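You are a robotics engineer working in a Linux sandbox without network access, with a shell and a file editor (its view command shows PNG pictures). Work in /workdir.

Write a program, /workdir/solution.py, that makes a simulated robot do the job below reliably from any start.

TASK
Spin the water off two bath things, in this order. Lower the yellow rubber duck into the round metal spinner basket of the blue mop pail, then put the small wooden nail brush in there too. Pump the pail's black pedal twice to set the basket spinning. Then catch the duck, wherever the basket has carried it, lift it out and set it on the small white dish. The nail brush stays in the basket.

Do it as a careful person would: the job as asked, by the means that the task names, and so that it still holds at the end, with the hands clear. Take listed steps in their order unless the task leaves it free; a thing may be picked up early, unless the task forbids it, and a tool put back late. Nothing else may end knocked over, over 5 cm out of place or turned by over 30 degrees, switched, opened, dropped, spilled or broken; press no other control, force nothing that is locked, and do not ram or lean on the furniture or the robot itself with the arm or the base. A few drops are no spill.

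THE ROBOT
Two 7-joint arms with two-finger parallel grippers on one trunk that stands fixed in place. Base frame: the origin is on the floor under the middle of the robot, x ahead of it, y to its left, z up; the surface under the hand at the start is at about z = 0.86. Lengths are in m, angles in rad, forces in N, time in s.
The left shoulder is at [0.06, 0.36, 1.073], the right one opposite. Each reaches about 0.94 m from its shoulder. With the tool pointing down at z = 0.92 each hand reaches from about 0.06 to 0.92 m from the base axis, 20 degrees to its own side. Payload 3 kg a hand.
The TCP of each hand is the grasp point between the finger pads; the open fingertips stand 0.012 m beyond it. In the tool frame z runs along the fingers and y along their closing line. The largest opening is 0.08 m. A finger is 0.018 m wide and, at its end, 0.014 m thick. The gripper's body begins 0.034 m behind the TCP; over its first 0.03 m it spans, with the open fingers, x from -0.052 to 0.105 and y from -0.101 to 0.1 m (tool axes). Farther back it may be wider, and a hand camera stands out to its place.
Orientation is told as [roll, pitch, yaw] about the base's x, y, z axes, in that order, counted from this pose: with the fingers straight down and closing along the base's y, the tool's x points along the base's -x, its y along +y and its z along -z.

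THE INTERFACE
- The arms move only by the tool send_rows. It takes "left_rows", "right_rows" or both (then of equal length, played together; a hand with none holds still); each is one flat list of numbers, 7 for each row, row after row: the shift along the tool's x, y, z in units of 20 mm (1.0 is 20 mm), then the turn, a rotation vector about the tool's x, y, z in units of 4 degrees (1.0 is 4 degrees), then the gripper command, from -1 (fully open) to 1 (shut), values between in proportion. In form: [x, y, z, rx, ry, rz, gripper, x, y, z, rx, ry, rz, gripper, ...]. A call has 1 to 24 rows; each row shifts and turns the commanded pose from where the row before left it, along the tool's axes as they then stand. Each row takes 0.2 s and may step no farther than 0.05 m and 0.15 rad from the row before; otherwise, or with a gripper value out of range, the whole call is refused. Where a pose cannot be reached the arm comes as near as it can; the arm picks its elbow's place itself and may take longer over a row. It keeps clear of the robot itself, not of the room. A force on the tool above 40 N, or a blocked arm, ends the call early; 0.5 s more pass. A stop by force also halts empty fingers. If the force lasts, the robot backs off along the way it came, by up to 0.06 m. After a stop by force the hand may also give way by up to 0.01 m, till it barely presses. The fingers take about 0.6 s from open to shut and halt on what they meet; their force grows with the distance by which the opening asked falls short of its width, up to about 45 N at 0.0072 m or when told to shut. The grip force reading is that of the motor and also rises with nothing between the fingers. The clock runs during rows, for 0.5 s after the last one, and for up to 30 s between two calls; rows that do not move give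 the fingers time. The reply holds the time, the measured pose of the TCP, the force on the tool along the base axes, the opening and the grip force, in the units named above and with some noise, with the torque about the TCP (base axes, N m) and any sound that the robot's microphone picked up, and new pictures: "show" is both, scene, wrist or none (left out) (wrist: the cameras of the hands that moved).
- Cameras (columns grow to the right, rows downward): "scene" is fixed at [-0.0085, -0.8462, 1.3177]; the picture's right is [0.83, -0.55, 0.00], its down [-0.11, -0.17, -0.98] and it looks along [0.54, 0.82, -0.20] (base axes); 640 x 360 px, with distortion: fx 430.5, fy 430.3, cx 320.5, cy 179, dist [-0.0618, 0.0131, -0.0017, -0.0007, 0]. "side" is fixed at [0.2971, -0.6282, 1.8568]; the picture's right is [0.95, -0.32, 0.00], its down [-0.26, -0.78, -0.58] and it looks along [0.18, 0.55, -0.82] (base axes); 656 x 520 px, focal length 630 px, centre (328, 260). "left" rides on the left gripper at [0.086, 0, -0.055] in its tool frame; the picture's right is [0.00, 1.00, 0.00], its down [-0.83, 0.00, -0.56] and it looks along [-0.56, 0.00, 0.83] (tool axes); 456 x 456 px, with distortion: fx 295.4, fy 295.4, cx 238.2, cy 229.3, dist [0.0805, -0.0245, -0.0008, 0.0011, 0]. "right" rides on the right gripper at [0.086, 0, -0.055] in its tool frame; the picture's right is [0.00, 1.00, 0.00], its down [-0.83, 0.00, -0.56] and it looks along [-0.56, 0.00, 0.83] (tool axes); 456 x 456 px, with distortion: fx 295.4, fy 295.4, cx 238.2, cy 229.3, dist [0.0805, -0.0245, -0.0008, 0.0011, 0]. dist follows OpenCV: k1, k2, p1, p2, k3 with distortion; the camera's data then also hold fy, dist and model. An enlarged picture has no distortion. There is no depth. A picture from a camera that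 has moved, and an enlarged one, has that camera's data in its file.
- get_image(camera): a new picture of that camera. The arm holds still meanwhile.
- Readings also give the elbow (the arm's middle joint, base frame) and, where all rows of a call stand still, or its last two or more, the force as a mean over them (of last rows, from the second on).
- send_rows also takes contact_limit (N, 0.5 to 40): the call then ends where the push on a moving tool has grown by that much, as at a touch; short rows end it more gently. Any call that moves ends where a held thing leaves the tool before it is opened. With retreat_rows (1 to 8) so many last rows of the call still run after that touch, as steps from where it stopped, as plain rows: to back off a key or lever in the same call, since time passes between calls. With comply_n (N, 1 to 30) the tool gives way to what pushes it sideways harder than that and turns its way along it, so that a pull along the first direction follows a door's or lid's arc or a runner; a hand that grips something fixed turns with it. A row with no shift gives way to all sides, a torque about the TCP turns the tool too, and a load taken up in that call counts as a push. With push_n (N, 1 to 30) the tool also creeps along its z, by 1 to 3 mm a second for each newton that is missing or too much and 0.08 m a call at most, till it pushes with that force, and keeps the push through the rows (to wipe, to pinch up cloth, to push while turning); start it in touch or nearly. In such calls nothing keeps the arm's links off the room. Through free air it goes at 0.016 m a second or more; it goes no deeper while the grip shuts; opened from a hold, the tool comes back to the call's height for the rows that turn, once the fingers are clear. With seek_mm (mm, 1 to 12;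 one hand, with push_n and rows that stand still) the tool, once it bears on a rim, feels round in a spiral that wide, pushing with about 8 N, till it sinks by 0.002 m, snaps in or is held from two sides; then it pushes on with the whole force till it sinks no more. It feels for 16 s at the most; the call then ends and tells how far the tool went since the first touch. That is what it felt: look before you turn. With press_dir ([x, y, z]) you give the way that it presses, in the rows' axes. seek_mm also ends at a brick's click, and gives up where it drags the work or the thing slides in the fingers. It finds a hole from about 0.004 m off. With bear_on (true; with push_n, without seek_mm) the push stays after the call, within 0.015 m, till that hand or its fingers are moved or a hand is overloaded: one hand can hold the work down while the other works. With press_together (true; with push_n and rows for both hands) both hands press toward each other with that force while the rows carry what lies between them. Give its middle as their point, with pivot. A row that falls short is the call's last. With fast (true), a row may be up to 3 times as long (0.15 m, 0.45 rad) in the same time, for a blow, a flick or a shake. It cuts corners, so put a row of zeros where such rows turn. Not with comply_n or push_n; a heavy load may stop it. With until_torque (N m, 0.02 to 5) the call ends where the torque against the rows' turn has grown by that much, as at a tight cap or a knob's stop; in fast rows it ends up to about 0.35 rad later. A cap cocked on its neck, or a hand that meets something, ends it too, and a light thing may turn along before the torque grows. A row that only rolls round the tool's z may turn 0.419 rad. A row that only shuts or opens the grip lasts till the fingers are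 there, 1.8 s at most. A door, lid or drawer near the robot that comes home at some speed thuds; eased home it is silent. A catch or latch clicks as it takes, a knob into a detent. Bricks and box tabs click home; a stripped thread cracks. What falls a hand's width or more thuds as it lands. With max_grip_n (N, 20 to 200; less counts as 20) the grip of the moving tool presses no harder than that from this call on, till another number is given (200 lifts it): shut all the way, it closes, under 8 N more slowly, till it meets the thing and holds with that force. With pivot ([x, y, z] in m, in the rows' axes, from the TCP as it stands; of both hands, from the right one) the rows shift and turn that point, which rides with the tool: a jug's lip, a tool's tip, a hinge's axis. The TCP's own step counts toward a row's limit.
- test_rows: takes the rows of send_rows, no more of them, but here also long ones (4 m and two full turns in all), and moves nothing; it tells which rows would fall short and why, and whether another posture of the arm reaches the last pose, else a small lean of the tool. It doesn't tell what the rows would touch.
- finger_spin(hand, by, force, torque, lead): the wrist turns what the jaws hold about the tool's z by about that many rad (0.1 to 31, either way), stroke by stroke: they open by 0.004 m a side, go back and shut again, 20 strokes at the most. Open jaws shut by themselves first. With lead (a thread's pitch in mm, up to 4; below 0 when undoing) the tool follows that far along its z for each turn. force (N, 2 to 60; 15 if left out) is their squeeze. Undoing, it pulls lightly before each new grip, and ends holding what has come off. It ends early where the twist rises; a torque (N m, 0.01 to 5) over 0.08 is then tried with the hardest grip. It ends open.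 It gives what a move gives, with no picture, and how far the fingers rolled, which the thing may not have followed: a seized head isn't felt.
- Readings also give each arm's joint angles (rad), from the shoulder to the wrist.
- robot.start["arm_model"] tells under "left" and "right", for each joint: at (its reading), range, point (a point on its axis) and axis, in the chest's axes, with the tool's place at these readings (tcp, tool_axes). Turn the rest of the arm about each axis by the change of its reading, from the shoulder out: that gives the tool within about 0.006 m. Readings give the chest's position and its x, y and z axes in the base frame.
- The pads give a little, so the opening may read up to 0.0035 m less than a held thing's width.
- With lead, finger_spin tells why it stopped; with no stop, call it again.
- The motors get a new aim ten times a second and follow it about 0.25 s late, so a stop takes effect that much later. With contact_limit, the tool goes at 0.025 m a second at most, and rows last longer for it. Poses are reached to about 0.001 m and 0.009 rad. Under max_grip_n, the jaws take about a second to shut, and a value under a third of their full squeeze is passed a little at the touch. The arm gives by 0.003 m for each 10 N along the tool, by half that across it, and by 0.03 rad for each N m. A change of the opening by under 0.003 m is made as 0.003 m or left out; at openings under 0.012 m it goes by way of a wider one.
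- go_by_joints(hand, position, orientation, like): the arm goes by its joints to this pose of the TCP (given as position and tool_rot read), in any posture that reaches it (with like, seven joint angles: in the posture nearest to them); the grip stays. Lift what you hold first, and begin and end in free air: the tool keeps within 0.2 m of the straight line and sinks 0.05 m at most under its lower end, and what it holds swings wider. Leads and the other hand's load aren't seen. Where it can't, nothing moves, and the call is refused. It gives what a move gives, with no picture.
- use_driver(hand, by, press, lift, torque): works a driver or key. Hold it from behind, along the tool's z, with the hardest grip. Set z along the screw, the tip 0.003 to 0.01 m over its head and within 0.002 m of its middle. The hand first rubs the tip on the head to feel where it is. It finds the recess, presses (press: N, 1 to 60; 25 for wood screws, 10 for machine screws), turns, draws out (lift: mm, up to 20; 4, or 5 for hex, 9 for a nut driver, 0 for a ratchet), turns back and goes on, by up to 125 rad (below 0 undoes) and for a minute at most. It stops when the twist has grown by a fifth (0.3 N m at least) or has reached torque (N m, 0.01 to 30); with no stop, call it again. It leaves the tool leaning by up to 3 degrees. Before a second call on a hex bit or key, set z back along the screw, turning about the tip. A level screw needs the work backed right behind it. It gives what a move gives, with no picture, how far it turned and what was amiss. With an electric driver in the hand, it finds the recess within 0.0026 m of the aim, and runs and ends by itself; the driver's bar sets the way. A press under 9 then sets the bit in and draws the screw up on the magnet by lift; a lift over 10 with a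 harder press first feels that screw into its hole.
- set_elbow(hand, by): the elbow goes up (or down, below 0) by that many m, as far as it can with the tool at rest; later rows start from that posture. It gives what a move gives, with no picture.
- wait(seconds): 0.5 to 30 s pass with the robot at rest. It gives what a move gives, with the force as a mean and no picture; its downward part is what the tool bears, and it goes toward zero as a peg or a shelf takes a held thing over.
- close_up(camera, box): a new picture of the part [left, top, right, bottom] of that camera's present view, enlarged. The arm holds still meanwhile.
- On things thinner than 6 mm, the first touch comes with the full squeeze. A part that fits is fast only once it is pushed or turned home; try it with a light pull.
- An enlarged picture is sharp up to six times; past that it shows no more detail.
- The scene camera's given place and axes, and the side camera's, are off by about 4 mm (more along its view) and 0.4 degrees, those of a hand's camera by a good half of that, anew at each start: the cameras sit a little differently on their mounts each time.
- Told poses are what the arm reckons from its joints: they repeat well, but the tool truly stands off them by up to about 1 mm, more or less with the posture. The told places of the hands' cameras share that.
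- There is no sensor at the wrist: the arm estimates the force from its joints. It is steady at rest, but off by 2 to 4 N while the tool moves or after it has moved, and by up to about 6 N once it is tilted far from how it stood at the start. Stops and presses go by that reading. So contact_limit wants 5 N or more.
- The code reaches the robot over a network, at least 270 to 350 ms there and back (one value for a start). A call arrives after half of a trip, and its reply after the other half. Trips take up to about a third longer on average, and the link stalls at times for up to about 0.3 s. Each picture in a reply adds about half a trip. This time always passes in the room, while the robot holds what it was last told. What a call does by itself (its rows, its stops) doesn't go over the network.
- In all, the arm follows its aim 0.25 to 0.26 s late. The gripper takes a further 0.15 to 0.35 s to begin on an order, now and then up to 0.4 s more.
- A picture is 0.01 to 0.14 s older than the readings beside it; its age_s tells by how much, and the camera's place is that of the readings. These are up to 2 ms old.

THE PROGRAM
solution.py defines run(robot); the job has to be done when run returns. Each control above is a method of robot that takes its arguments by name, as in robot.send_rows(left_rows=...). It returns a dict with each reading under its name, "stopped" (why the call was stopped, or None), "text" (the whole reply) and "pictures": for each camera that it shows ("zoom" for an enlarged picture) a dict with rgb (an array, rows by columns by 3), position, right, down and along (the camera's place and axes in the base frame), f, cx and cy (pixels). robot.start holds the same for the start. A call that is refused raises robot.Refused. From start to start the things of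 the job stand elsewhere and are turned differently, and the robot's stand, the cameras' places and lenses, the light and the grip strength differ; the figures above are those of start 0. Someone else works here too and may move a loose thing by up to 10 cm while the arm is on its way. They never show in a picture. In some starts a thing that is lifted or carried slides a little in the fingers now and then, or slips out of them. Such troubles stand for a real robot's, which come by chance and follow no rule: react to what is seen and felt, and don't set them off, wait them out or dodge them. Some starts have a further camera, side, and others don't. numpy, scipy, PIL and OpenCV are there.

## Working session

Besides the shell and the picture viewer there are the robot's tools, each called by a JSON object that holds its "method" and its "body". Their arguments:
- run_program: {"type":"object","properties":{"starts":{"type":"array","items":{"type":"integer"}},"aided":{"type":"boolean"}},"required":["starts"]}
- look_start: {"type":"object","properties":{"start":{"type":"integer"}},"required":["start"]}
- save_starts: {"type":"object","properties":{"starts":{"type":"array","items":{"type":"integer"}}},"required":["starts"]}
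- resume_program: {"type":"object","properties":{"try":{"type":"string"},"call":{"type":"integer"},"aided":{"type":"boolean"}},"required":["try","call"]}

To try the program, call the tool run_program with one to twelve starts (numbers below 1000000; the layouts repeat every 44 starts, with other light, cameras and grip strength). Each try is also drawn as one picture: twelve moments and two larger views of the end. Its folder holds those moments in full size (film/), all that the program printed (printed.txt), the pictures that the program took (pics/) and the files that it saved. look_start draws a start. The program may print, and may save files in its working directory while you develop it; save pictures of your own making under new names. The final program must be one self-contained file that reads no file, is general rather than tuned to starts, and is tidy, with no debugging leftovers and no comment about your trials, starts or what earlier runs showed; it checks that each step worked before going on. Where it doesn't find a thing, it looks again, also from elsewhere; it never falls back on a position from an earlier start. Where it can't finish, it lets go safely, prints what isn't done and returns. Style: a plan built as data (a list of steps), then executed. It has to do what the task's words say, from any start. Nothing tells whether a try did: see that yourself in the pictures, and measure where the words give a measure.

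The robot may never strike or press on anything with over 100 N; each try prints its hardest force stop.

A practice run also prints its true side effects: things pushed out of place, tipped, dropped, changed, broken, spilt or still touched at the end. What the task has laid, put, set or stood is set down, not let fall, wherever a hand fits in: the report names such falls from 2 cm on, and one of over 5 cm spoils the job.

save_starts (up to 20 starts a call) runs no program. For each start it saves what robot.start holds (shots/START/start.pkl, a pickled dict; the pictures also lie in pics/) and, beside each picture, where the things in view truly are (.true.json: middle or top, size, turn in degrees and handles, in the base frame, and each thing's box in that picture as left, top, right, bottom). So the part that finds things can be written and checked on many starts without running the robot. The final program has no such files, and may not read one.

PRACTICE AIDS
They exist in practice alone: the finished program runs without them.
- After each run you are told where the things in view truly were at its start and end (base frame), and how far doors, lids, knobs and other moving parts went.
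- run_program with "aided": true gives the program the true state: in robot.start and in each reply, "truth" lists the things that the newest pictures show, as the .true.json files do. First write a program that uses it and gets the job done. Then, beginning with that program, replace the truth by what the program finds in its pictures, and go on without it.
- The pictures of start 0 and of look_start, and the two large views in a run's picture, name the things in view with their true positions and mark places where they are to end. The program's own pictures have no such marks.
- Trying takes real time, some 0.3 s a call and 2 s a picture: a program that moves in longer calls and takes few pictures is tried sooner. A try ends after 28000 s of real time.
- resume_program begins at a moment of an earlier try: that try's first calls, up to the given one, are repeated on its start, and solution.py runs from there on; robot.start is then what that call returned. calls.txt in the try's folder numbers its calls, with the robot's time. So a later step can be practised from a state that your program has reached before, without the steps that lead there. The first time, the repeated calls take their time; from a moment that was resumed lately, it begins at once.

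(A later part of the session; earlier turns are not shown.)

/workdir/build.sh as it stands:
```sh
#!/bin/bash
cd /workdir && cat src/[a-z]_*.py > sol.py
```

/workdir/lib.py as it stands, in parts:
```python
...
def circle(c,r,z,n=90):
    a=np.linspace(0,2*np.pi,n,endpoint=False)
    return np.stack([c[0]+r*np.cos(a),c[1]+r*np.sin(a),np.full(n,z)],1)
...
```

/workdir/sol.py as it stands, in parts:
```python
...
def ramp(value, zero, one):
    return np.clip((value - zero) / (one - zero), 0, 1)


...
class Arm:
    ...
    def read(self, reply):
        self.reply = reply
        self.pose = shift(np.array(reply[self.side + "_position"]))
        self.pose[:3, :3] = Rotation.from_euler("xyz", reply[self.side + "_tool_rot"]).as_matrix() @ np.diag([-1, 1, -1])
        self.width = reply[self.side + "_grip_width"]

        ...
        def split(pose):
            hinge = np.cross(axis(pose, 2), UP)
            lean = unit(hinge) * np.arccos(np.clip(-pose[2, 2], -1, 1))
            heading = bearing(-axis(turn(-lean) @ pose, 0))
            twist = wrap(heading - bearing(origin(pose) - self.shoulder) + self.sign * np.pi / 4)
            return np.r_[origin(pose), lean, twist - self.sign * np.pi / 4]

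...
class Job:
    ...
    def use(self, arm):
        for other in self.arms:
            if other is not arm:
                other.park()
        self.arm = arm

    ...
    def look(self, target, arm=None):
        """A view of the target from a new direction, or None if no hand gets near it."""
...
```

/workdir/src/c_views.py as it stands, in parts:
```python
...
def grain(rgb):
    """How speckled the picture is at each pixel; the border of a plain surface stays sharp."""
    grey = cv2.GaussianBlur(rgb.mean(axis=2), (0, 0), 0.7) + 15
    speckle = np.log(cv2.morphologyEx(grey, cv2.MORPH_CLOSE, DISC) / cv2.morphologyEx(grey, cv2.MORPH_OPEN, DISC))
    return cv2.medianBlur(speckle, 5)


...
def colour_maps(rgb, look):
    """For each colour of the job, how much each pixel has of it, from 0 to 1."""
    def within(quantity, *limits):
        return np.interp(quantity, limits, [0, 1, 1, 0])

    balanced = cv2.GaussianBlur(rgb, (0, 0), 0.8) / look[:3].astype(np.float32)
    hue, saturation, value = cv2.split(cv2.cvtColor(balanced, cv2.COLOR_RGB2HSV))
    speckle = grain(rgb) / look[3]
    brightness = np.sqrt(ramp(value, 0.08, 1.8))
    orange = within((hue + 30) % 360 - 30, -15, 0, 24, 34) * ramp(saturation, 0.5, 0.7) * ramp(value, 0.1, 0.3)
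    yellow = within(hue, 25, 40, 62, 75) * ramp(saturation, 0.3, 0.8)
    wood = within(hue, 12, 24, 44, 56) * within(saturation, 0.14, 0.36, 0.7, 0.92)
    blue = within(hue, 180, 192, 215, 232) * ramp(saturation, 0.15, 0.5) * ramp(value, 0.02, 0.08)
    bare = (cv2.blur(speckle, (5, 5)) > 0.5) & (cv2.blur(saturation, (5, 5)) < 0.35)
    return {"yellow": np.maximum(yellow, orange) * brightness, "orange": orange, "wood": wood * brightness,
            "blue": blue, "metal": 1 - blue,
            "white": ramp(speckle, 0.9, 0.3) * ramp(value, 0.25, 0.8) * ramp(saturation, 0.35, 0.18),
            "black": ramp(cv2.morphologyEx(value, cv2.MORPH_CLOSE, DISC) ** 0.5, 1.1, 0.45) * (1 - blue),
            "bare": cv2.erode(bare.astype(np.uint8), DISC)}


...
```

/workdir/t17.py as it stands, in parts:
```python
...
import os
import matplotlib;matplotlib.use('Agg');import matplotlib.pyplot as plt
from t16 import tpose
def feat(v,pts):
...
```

View /workdir/view/a.png

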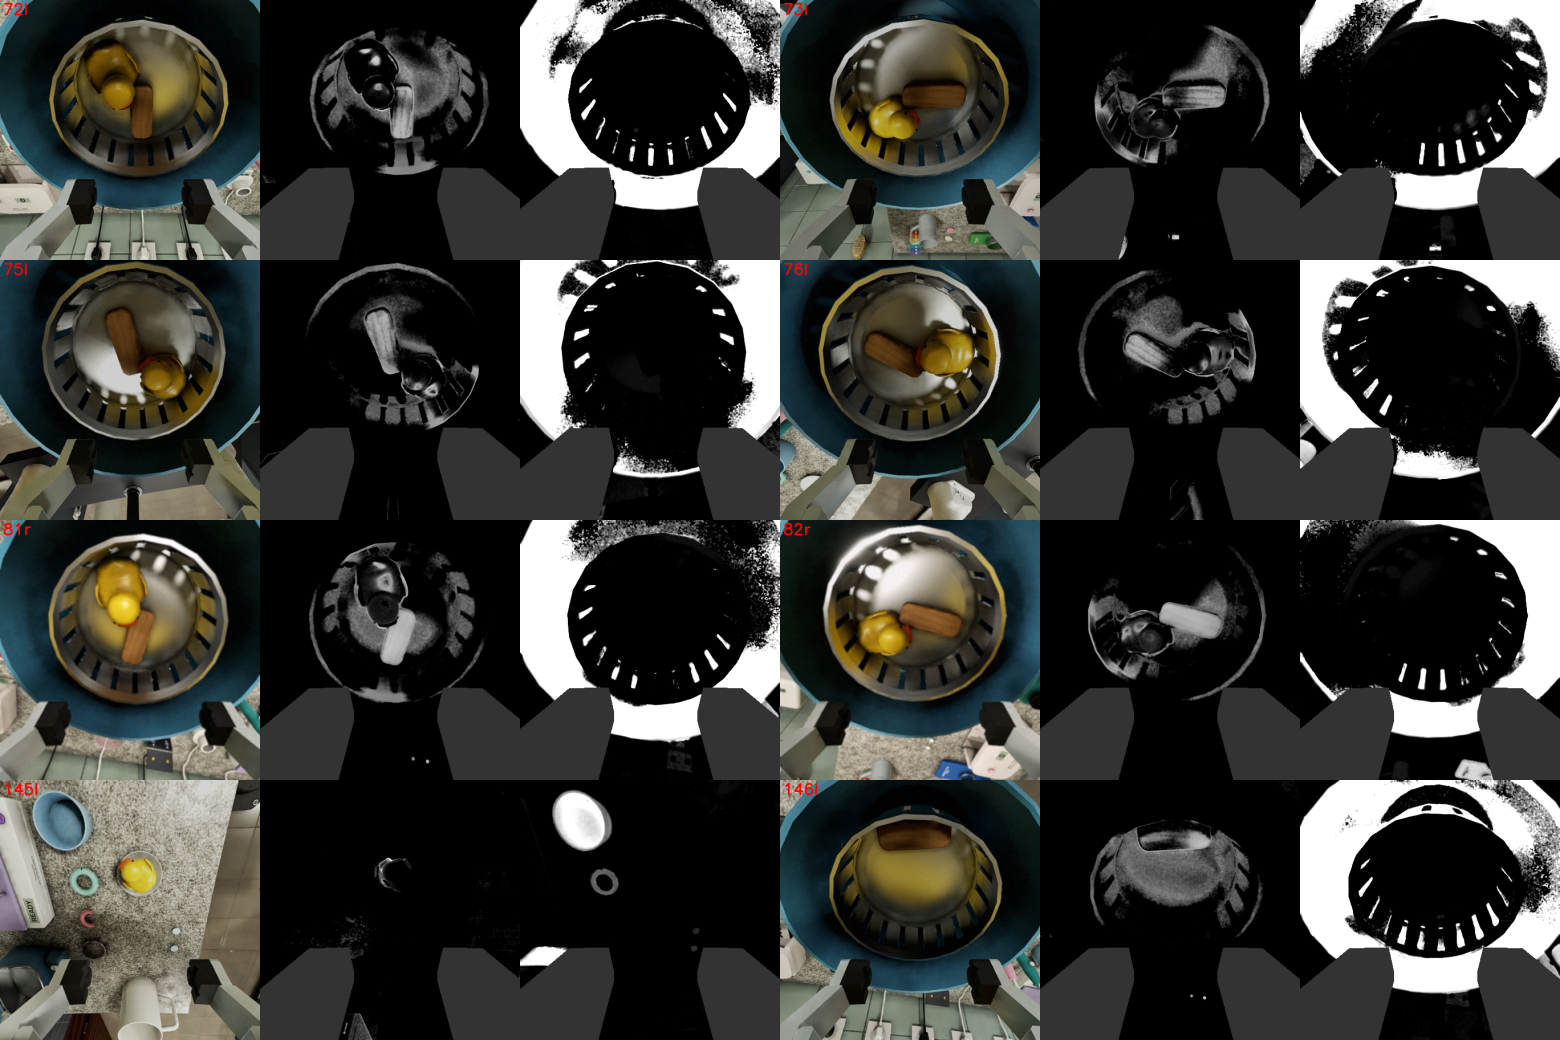

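```bash
cd /workdir && python3 - <<'E'
s=open('t17.py').read()
s=s.replace("import matplotlib;matplotlib.use('Agg');import matplotlib.pyplot as plt\n","")
s=s[:s.index("fig,ax=")]+'''
im=np.full((700,1400,3),255,np.uint8)
for x in np.arange(0,3.1,0.5):cv2.line(im,(int(x*200)+50,0),(int(x*200)+50,700),(200,200,200));cv2.putText(im,'%.1f'%x,(int(x*200)+50,690),0,0.4,(0,0,0))
for y in np.arange(0,1.2,0.2):cv2.line(im,(0,600-int(y*500)),(700,600-int(y*500)),(200,200,200));cv2.putText(im,'%.1f'%y,(5,600-int(y*500)),0,0.4,(0,0,0))
for x in range(-10,70,10):cv2.line(im,(800+x*8,0),(800+x*8,700),(200,200,200));cv2.putText(im,'%d'%x,(800+x*8,690),0,0.4,(0,0,0))
for y in np.arange(0,2.6,0.5):cv2.line(im,(700,650-int(y*250)),(1400,650-int(y*250)),(200,200,200));cv2.putText(im,'%.1f'%y,(705,650-int(y*250)),0,0.4,(0,0,0))
for X,c in((W,(40,80,140)),(D,(0,200,230)),(np.vstack(B),(0,0,255)),(np.vstack(D2),(0,160,0)),(np.vstack(F),(255,0,0))):
    for b,a,v in X:
        cv2.circle(im,(int(b*200)+50,600-int(a*500)),1,c,-1);cv2.circle(im,(800+int(8*np.degrees(np.arctan2(a,b))),650-int(v*250)),1,c,-1)
cv2.imwrite('view/a.png',im)
'''
open('t17.py','w').write(s)
E
python3 t17.py 2>&1 | tail -3
```

```text
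(no output)
```

View /workdir/view/a.png

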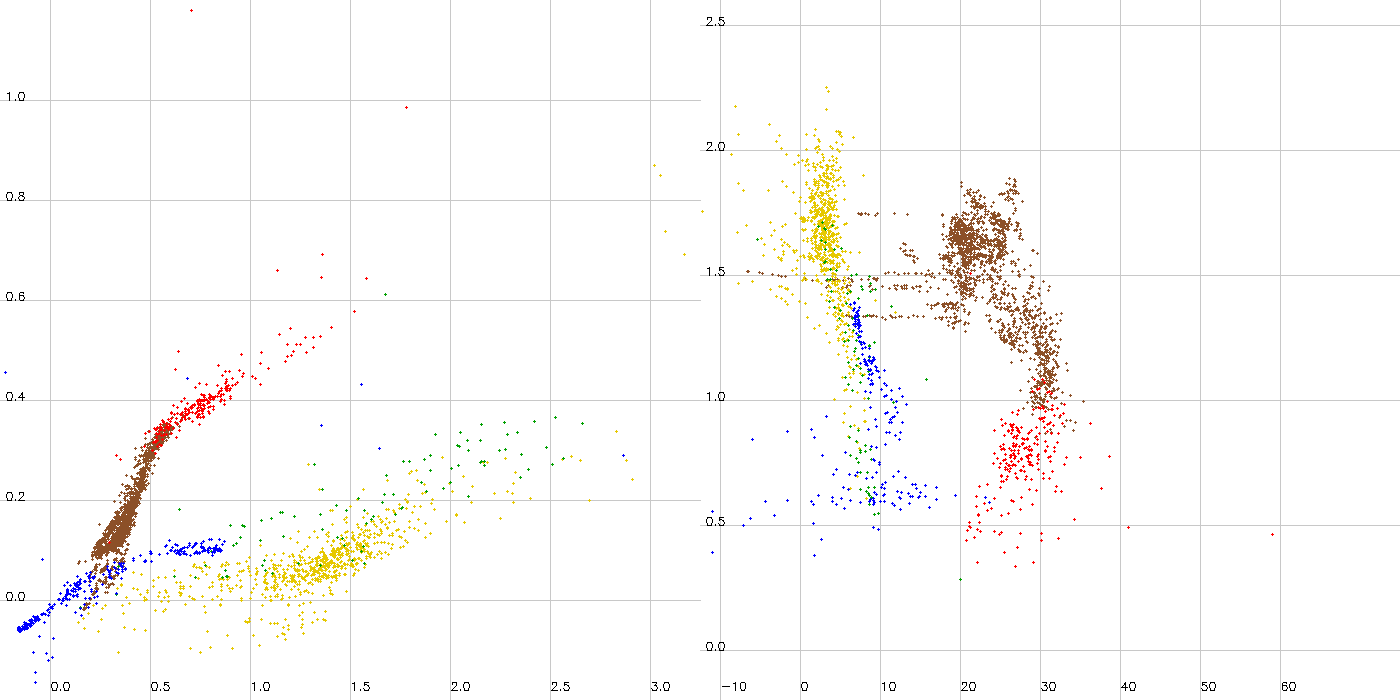

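```bash
cd /workdir && cp sol.py /tmp/sol_old.py && python3 - <<'E'
p='src/c_views.py';s=open(p).read()
old=s[s.index("    balanced = cv2.GaussianBlur"):s.index('            "white": ramp(')]
new='''    balanced = (cv2.GaussianBlur(rgb, (0, 0), 0.8) + 2) / look[:3].astype(np.float32)
    hue, saturation, value = cv2.split(cv2.cvtColor(balanced, cv2.COLOR_RGB2HSV))
    speckle = grain(rgb) / look[3]
    brightness = np.sqrt(ramp(value, 0.08, 1.8))
    # Ratios of the channels tell wood from yellow in light and shade alike.
    red, warm = np.log(balanced[..., 0] / balanced[..., 1]), np.log(balanced[..., 1] / balanced[..., 2])
    tint = np.degrees(np.arctan2(red, warm))
    orange = ramp(red, 0.45, 0.75) * ramp(warm, 0.0, 0.3) * ramp(value, 0.1, 0.3)
    yellow = within(tint, -18, -8, 12, 22) * ramp(warm, 0.35, 1.4)
    wood = within(tint, 10, 18, 38, 50) * ramp(red + warm, 0.15, 0.45) * ramp(red, 0.9, 0.6)
    blue = within(hue, 180, 192, 215, 232) * ramp(saturation, 0.15, 0.5) * ramp(value, 0.02, 0.08)
    bare = (cv2.blur(speckle, (5, 5)) > 0.5) & (cv2.blur(saturation, (5, 5)) < 0.35)
    return {"yellow": np.maximum(yellow, orange) * brightness, "orange": orange, "wood": wood * brightness,
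            "blue": blue, "metal": (1 - blue) * ramp(value, 0.1, 0.4),
'''
s=s.replace(old,new);open(p,'w').write(s)
E
./build.sh; python3 rv.py runs/018_start0 wood,yellow,metal 72 73 76 146 && cp view/a.png view/b.png && python3 rv.py runs/018_start0 wood,yellow,orange 13 30 54 130
```

```text
(no output)
```

View /workdir/view/b.png

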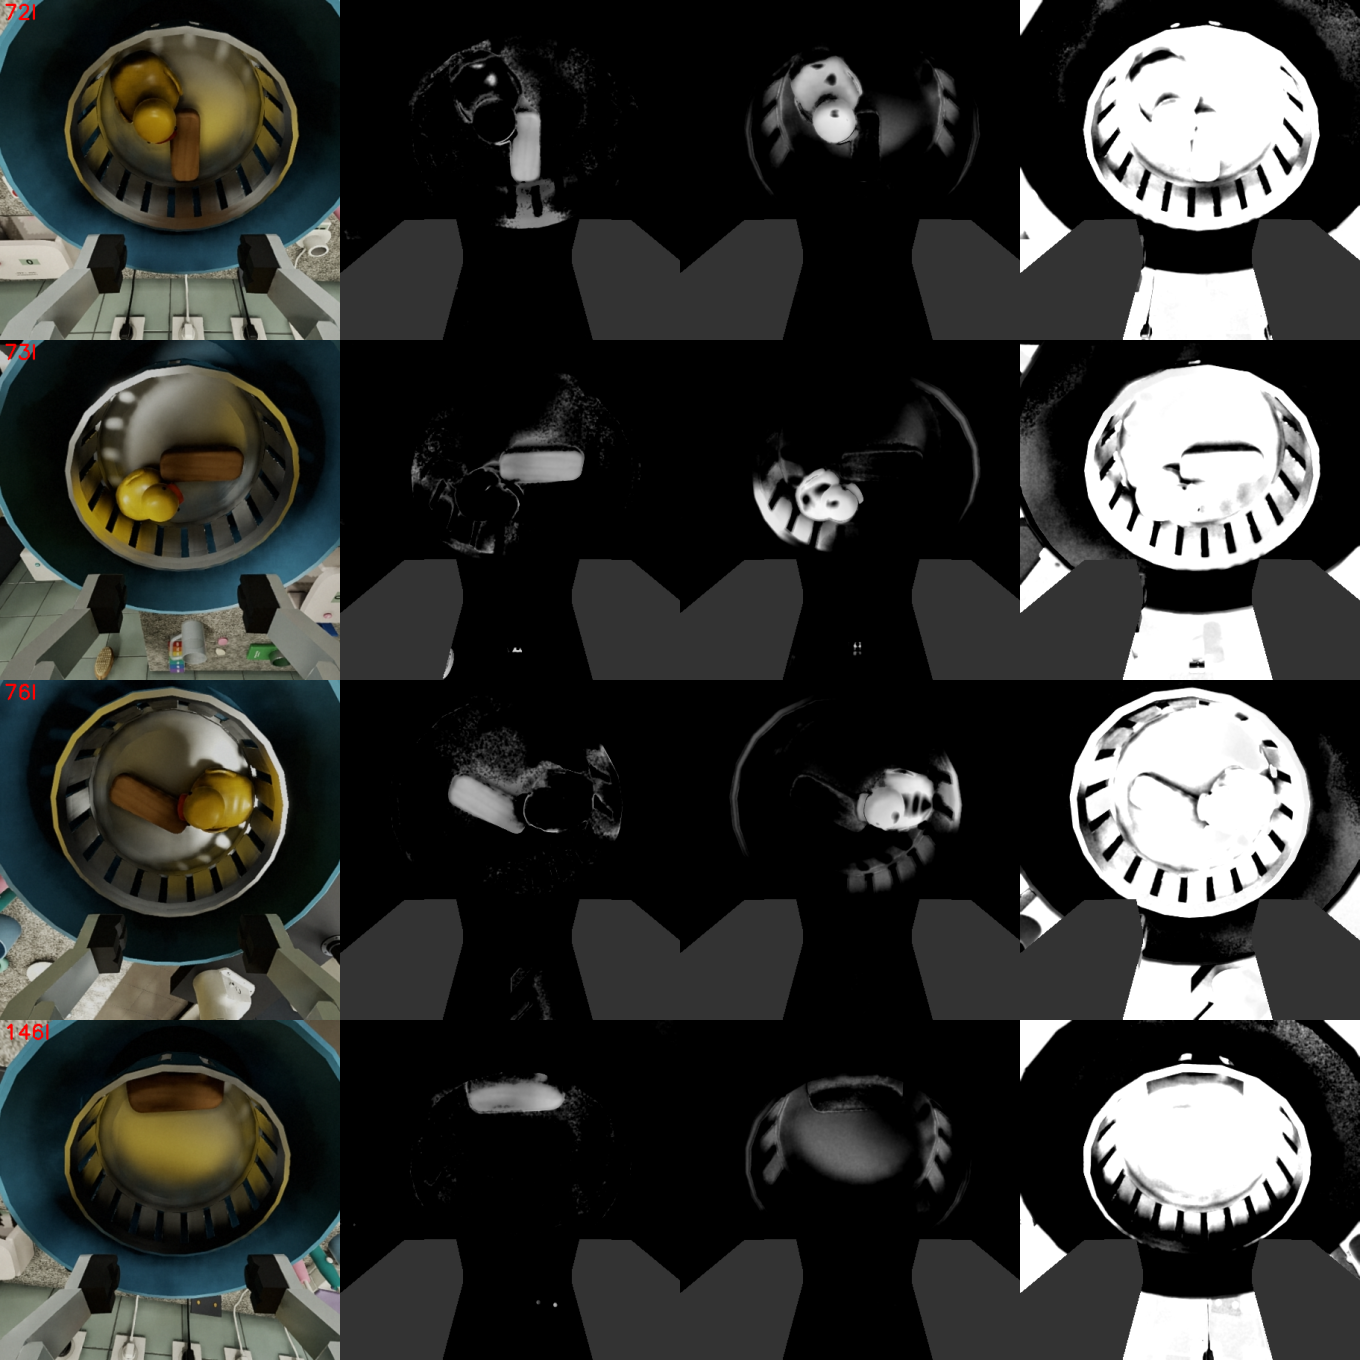

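View /workdir/view/a.png

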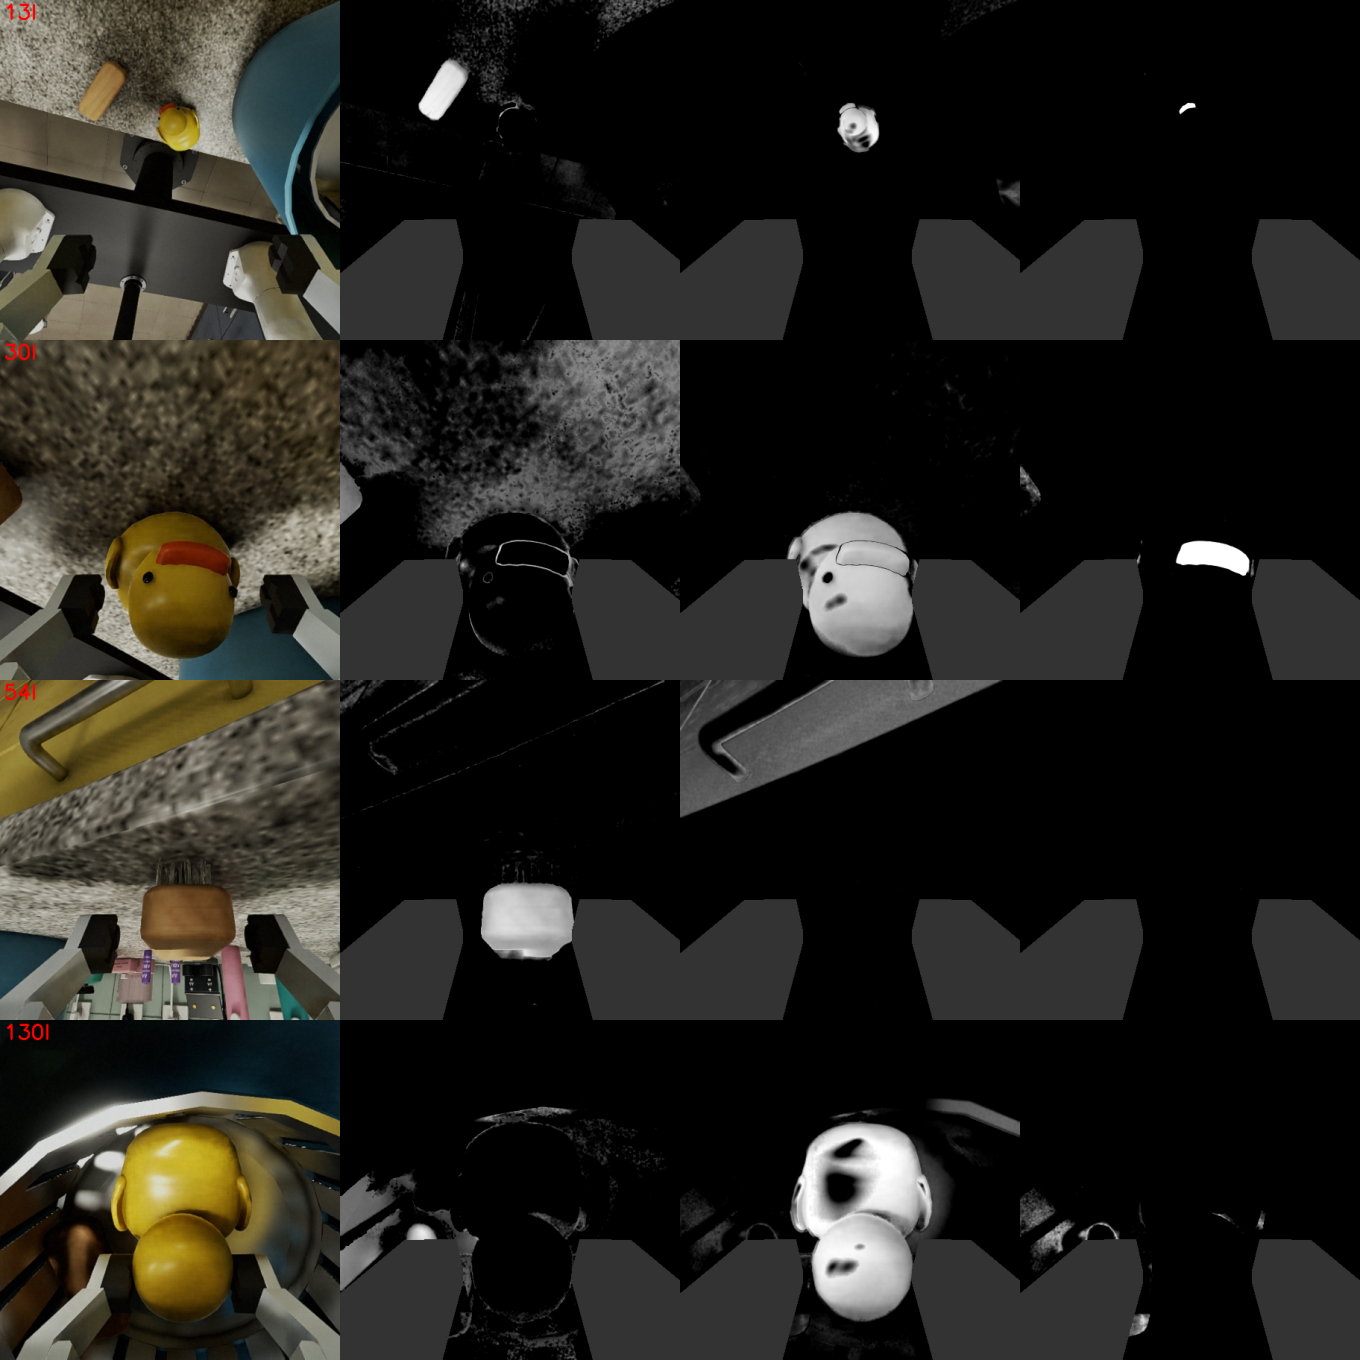

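```bash
cd /workdir && wc -l src/*.py dbg.py && cat build.sh mk.sh && cat src/a_geometry.py src/b_shapes.py
```

```text
  142 src/a_geometry.py
  112 src/b_shapes.py
  152 src/c_views.py
  217 src/d_scene.py
  152 src/e_arm.py
  263 src/f_planner.py
  360 src/g_job.py
   78 dbg.py
 1476 total
#!/bin/bash
cd /workdir && cat src/[a-z]_*.py > sol.py
#!/bin/bash
cd /workdir && ./build.sh && cat sol.py dbg.py > solution.py && python3 -c "import solution"
"""Spin the water off a rubber duck and a nail brush in the basket of a mop pail.

The job is the list PLAN at the end of this file. Things are found by fitting their outlines
to the pictures of the hand cameras, and every grip and set-down is picked from many
candidates by reach and free room. Lengths are in m and angles in rad; a pose is a 4 x 4
matrix in the base frame, and most helpers take whole stacks of poses.
"""
from dataclasses import dataclass
from typing import Callable

import cv2
import numpy as np
from scipy import ndimage
from scipy.optimize import least_squares
from scipy.spatial.distance import cdist
from scipy.spatial.transform import Rotation

AHEAD, LEFT, UP = np.eye(3)
FLAT = AHEAD + LEFT

COUNTER = 0.86
BASKET_FLOOR = COUNTER + 0.118
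BASKET_RIM = COUNTER + 0.205
PAIL_RIM = COUNTER + 0.24
DISH_FLOOR = COUNTER + 0.004
TRAVEL_HEIGHT = PAIL_RIM + 0.09
BASKET_RADIUS = 0.098
PAIL_FOOT, PAIL_MOUTH, PAIL_RADIUS = 0.126, 0.133, 0.14
PEDAL_PIVOT = np.array([0.163, 0.0, 0.085])
PEDAL_SLOPE, PEDAL_TRAVEL = np.radians([12, 42])
CAMERA_PLACE, CAMERA_SLANT = np.array([0.086, 0.0, -0.055]), np.radians(34)
WIDE_OPEN = 0.08


class Setback(Exception):
    """One attempt went wrong; the step looks again and repeats it."""


class Failure(Exception):
    """A step cannot be finished."""


# ---------------------------------------------------------------------------- geometry

def dot(a, b):
    return np.einsum("...i,...i", a, b)


def length(vectors):
    return np.sqrt(dot(vectors, vectors))


def unit(vectors):
    return vectors / np.maximum(length(vectors), 1e-9)[..., None]


def apart(a, b):
    """Distance between points as seen from above."""
    return length((a - b)[..., :2])


def bearing(vectors):
    return np.arctan2(vectors[..., 1], vectors[..., 0])


def wrap(angle):
    return (angle + np.pi) % (2 * np.pi) - np.pi


def ramp(value, zero, one):
    return np.clip((value - zero) / (one - zero), 0, 1)


def only(allowed):
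    """A cost that rules out what isn't allowed."""
    return np.where(allowed, 0.0, np.inf)


def around(count):
    return np.arange(count) * 2 * np.pi / count


def combinations(*options):
    """Every combination of the options, as one flat array for each of them."""
    return [grid.ravel() for grid in np.meshgrid(*options, indexing="ij")]


def ring(radius, height, count):
    angles = around(count)
    return np.c_[radius * np.cos(angles), radius * np.sin(angles), np.full(count, height)]


def shift(offsets):
    poses = np.tile(np.eye(4), np.shape(offsets)[:-1] + (1, 1))
    poses[..., :3, 3] = offsets
    return poses


def turn(axis, angle=1.0):
    vectors = np.asarray(axis) * np.asarray(angle)[..., None]
    poses = shift(np.zeros(vectors.shape))
    matrices = Rotation.from_rotvec(vectors.reshape(-1, 3)).as_matrix()
    poses[..., :3, :3] = matrices.reshape(vectors.shape + (3,))
    return poses


def origin(poses):
    return poses[..., :3, 3]


def axis(poses, index):
    return poses[..., :3, index]


def moved_to(poses, positions):
    return shift(positions - origin(poses)) @ poses


def placed(poses, points):
    """The points of a body, as they lie when the body has these poses."""
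    return points @ np.swapaxes(poses[..., :3, :3], -1, -2) + poses[..., None, :3, 3]


def tool_pose(heading, pitch=0.0):
    """The hand with its camera looking toward heading; pitch swings the fingers back."""
    return turn(UP, heading) @ turn(LEFT, pitch + np.pi)


def blob(centre, radii, box=(0, 0, 0), pitch=0.0):
    """Points on an ellipsoid or, given a box's half sizes, on that box rounded by it."""
    index = np.arange(300) + 0.5
    rise, swing = 1 - index / 150, index * np.pi * (3 - np.sqrt(5))
    width = np.sqrt(1 - rise ** 2)
    ball = np.c_[width * np.cos(swing), width * np.sin(swing), rise]
    return placed(shift(centre) @ turn(LEFT, pitch), ball * radii + np.sign(ball) * box)


def balls(start, end, radius, count):
    """A row of balls, each as x, y, z and radius."""
    return np.c_[np.linspace(start, end, count), np.full(count, radius)]


# ------------------------------------------------------------------------------ shapes

def silhouette(points, eye):
    """The corners of a convex part's outline, and the outward normal of each of its edges."""
    ahead = unit(points.mean(axis=0) - eye)
    right = unit(np.cross(ahead, [0.1, 0.9, 0.4]))
    local = (points - eye) @ np.c_[right, np.cross(ahead, right), ahead]
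    flat = 1000 * local[:, :2] / np.maximum(local[:, 2:], 0.005)
    corners = points[cv2.convexHull(flat.astype(np.float32), returnPoints=False)[:, 0]]
    return corners, unit(np.cross(np.roll(corners, -1, axis=0) - corners, corners - eye))


def in_silhouette(normals, eye, points, margin=0.0):
    """Which points the eye sees within a silhouette, widened by the margin."""
    return np.all((points - eye) @ normals.T < margin, axis=-1)


@dataclass(frozen=True, eq=False)
class Shape:
    """What a thing looks like, in its own frame."""
    patches: dict          # for each colour, the convex parts that have it
    core: tuple            # height and inner and outer radius of a ring of the first colour
    radius: float          # of the room that it takes on the counter
    rests: tuple = ((0.0, 0.0),)   # roll and height of the frame for each way it can lie
    yaws: int = 1          # how many turns about the vertical a search has to try
    step: float = 0.004    # spacing of outline points and of searched places
    middle: tuple = (0.0, 0.0, 0.0)  # its centre of mass
    body: np.ndarray = None        # balls that stand for it when room is reckoned
    hull: np.ndarray = None        # points of which the lowest one meets the floor first
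    tilt: float = 0.0              # how aslant it may be set down

    @property
    def parts(self):
        return [part for parts in self.patches.values() for part in parts]

    def centre(self, poses):
        return placed(poses, np.array([self.middle]))[..., 0, :]

    def outline(self, pose, eye):
        """For each colour, points along its visible outline and their outward normals."""
        for colour, parts in self.patches.items():
            hulls = [silhouette(placed(pose, part), eye) for part in parts]
            points, normals = [], []
            for corners, outward in hulls:
                edges = np.roll(corners, -1, axis=0) - corners
                spans = length(np.cross(edges, unit(corners - eye)))
                marks = np.arange(0, spans.sum() - 1e-6, self.step)
                edge = np.searchsorted(np.cumsum(spans), marks, side="right")
                share = (marks - np.cumsum(spans)[edge]) / spans[edge] + 1
                points.append(corners[edge] + share[:, None] * edges[edge])
                normals.append(outward[edge])
            points, normals = np.vstack(points), np.vstack(normals)
            inner = np.any([in_silhouette(outward, eye, points, -2e-4)
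                            for _, outward in hulls], axis=0)
            yield colour, points[~inner], normals[~inner]

    def hides(self, pose, eye, points):
        within = [in_silhouette(silhouette(placed(pose, part), eye)[1], eye, points, 0.003)
                  for part in self.parts]
        return np.any(within, axis=0) & (length(points - eye) > length(origin(pose) - eye) - 0.02)


DUCK_HEAD = np.array([0.0162, 0.0, 0.0534])
DUCK_BEAK = blob([0.0369, 0, 0.0508], [0.0067, 0.0143, 0.0045])
DUCK_BODY = np.maximum(blob([-0.0046, 0, 0.0199], [0.0354, 0.035, 0.0228]), [-1, -1, 0])
DUCK = Shape(
    patches={"yellow": [blob(DUCK_HEAD, 0.0217), DUCK_BEAK, DUCK_BODY,
                        blob([-0.0228, 0, 0.0202], [0.0237, 0.03, 0.0164], pitch=0.68)],
             "orange": [DUCK_BEAK]},
    core=(0.03, 0.0, 0.02), radius=0.046, yaws=24, middle=(0.0, 0.0, 0.03), hull=DUCK_BODY, tilt=0.25,
    rests=((0.0, 0.0), (np.pi / 2, 0.034), (-np.pi / 2, 0.034)),
    body=np.vstack([np.r_[DUCK_HEAD, 0.022], balls([0.036, -0.007, 0.051], [0.036, 0.007, 0.051], 0.008, 2),
                    np.c_[ring(0.014, 0.021, 6) - 0.005 * AHEAD, np.full(6, 0.021)],
                    balls([-0.026, -0.01, 0.02], [-0.026, 0.01, 0.02], 0.017, 2)]))
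BRUSH = Shape(
    patches={"wood": [blob([0, 0, 0.0065], [0.0124, 0.0124, 0.0051], box=[0.035, 0.0056, 0.0065])]},
    core=(0.024, 0.0, 0.014), radius=0.05, yaws=24, hull=blob([0, 0, 0], 0.002, box=[0.044, 0.014, 0.015]), tilt=0.55,
    rests=((0.0, 0.017), (np.pi / 2, 0.018), (np.pi, 0.017)),
    body=balls([-0.031, 0, 0], [0.031, 0, 0], 0.018, 7))
DISH = Shape(
    patches={"white": [np.vstack([ring(0.052, 0.012, 60), ring(0.035, 0.0, 30)])]},
    core=(0.008, 0.0, 0.04), radius=0.052)
PAIL = Shape(
    patches={"blue": [np.vstack([ring(PAIL_RADIUS, PAIL_RIM - COUNTER, 90), ring(PAIL_FOOT, 0.0, 90)])],
             "metal": [ring(0.103, BASKET_RIM - COUNTER, 90)]},
    core=(PAIL_RIM - COUNTER, 0.125, PAIL_RADIUS), radius=0.15, step=0.008)
PEDAL = Shape(
    patches={"black": [placed(shift(PEDAL_PIVOT) @ turn(LEFT, -PEDAL_SLOPE),
                              blob([0.055, 0, 0.002], 0.003, box=[0.052, 0.031, 0.002]))]},
    core=None, radius=0.065, middle=(0.215, 0.0, 0.095))
SHAPES = {"pail": PAIL, "duck": DUCK, "brush": BRUSH, "dish": DISH, "pedal": PEDAL}


@dataclass
class Fit:
    """A pose for a shape, and how well its outline then agrees with the pictures."""
    score: float = 0.0
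    pose: np.ndarray = None

    @property
    def likely(self):
        return self.score > 0.15

    @property
    def sure(self):
        return self.score > 0.28


def best_of(fits):
    return max(fits, key=lambda fit: fit.score, default=Fit())
```

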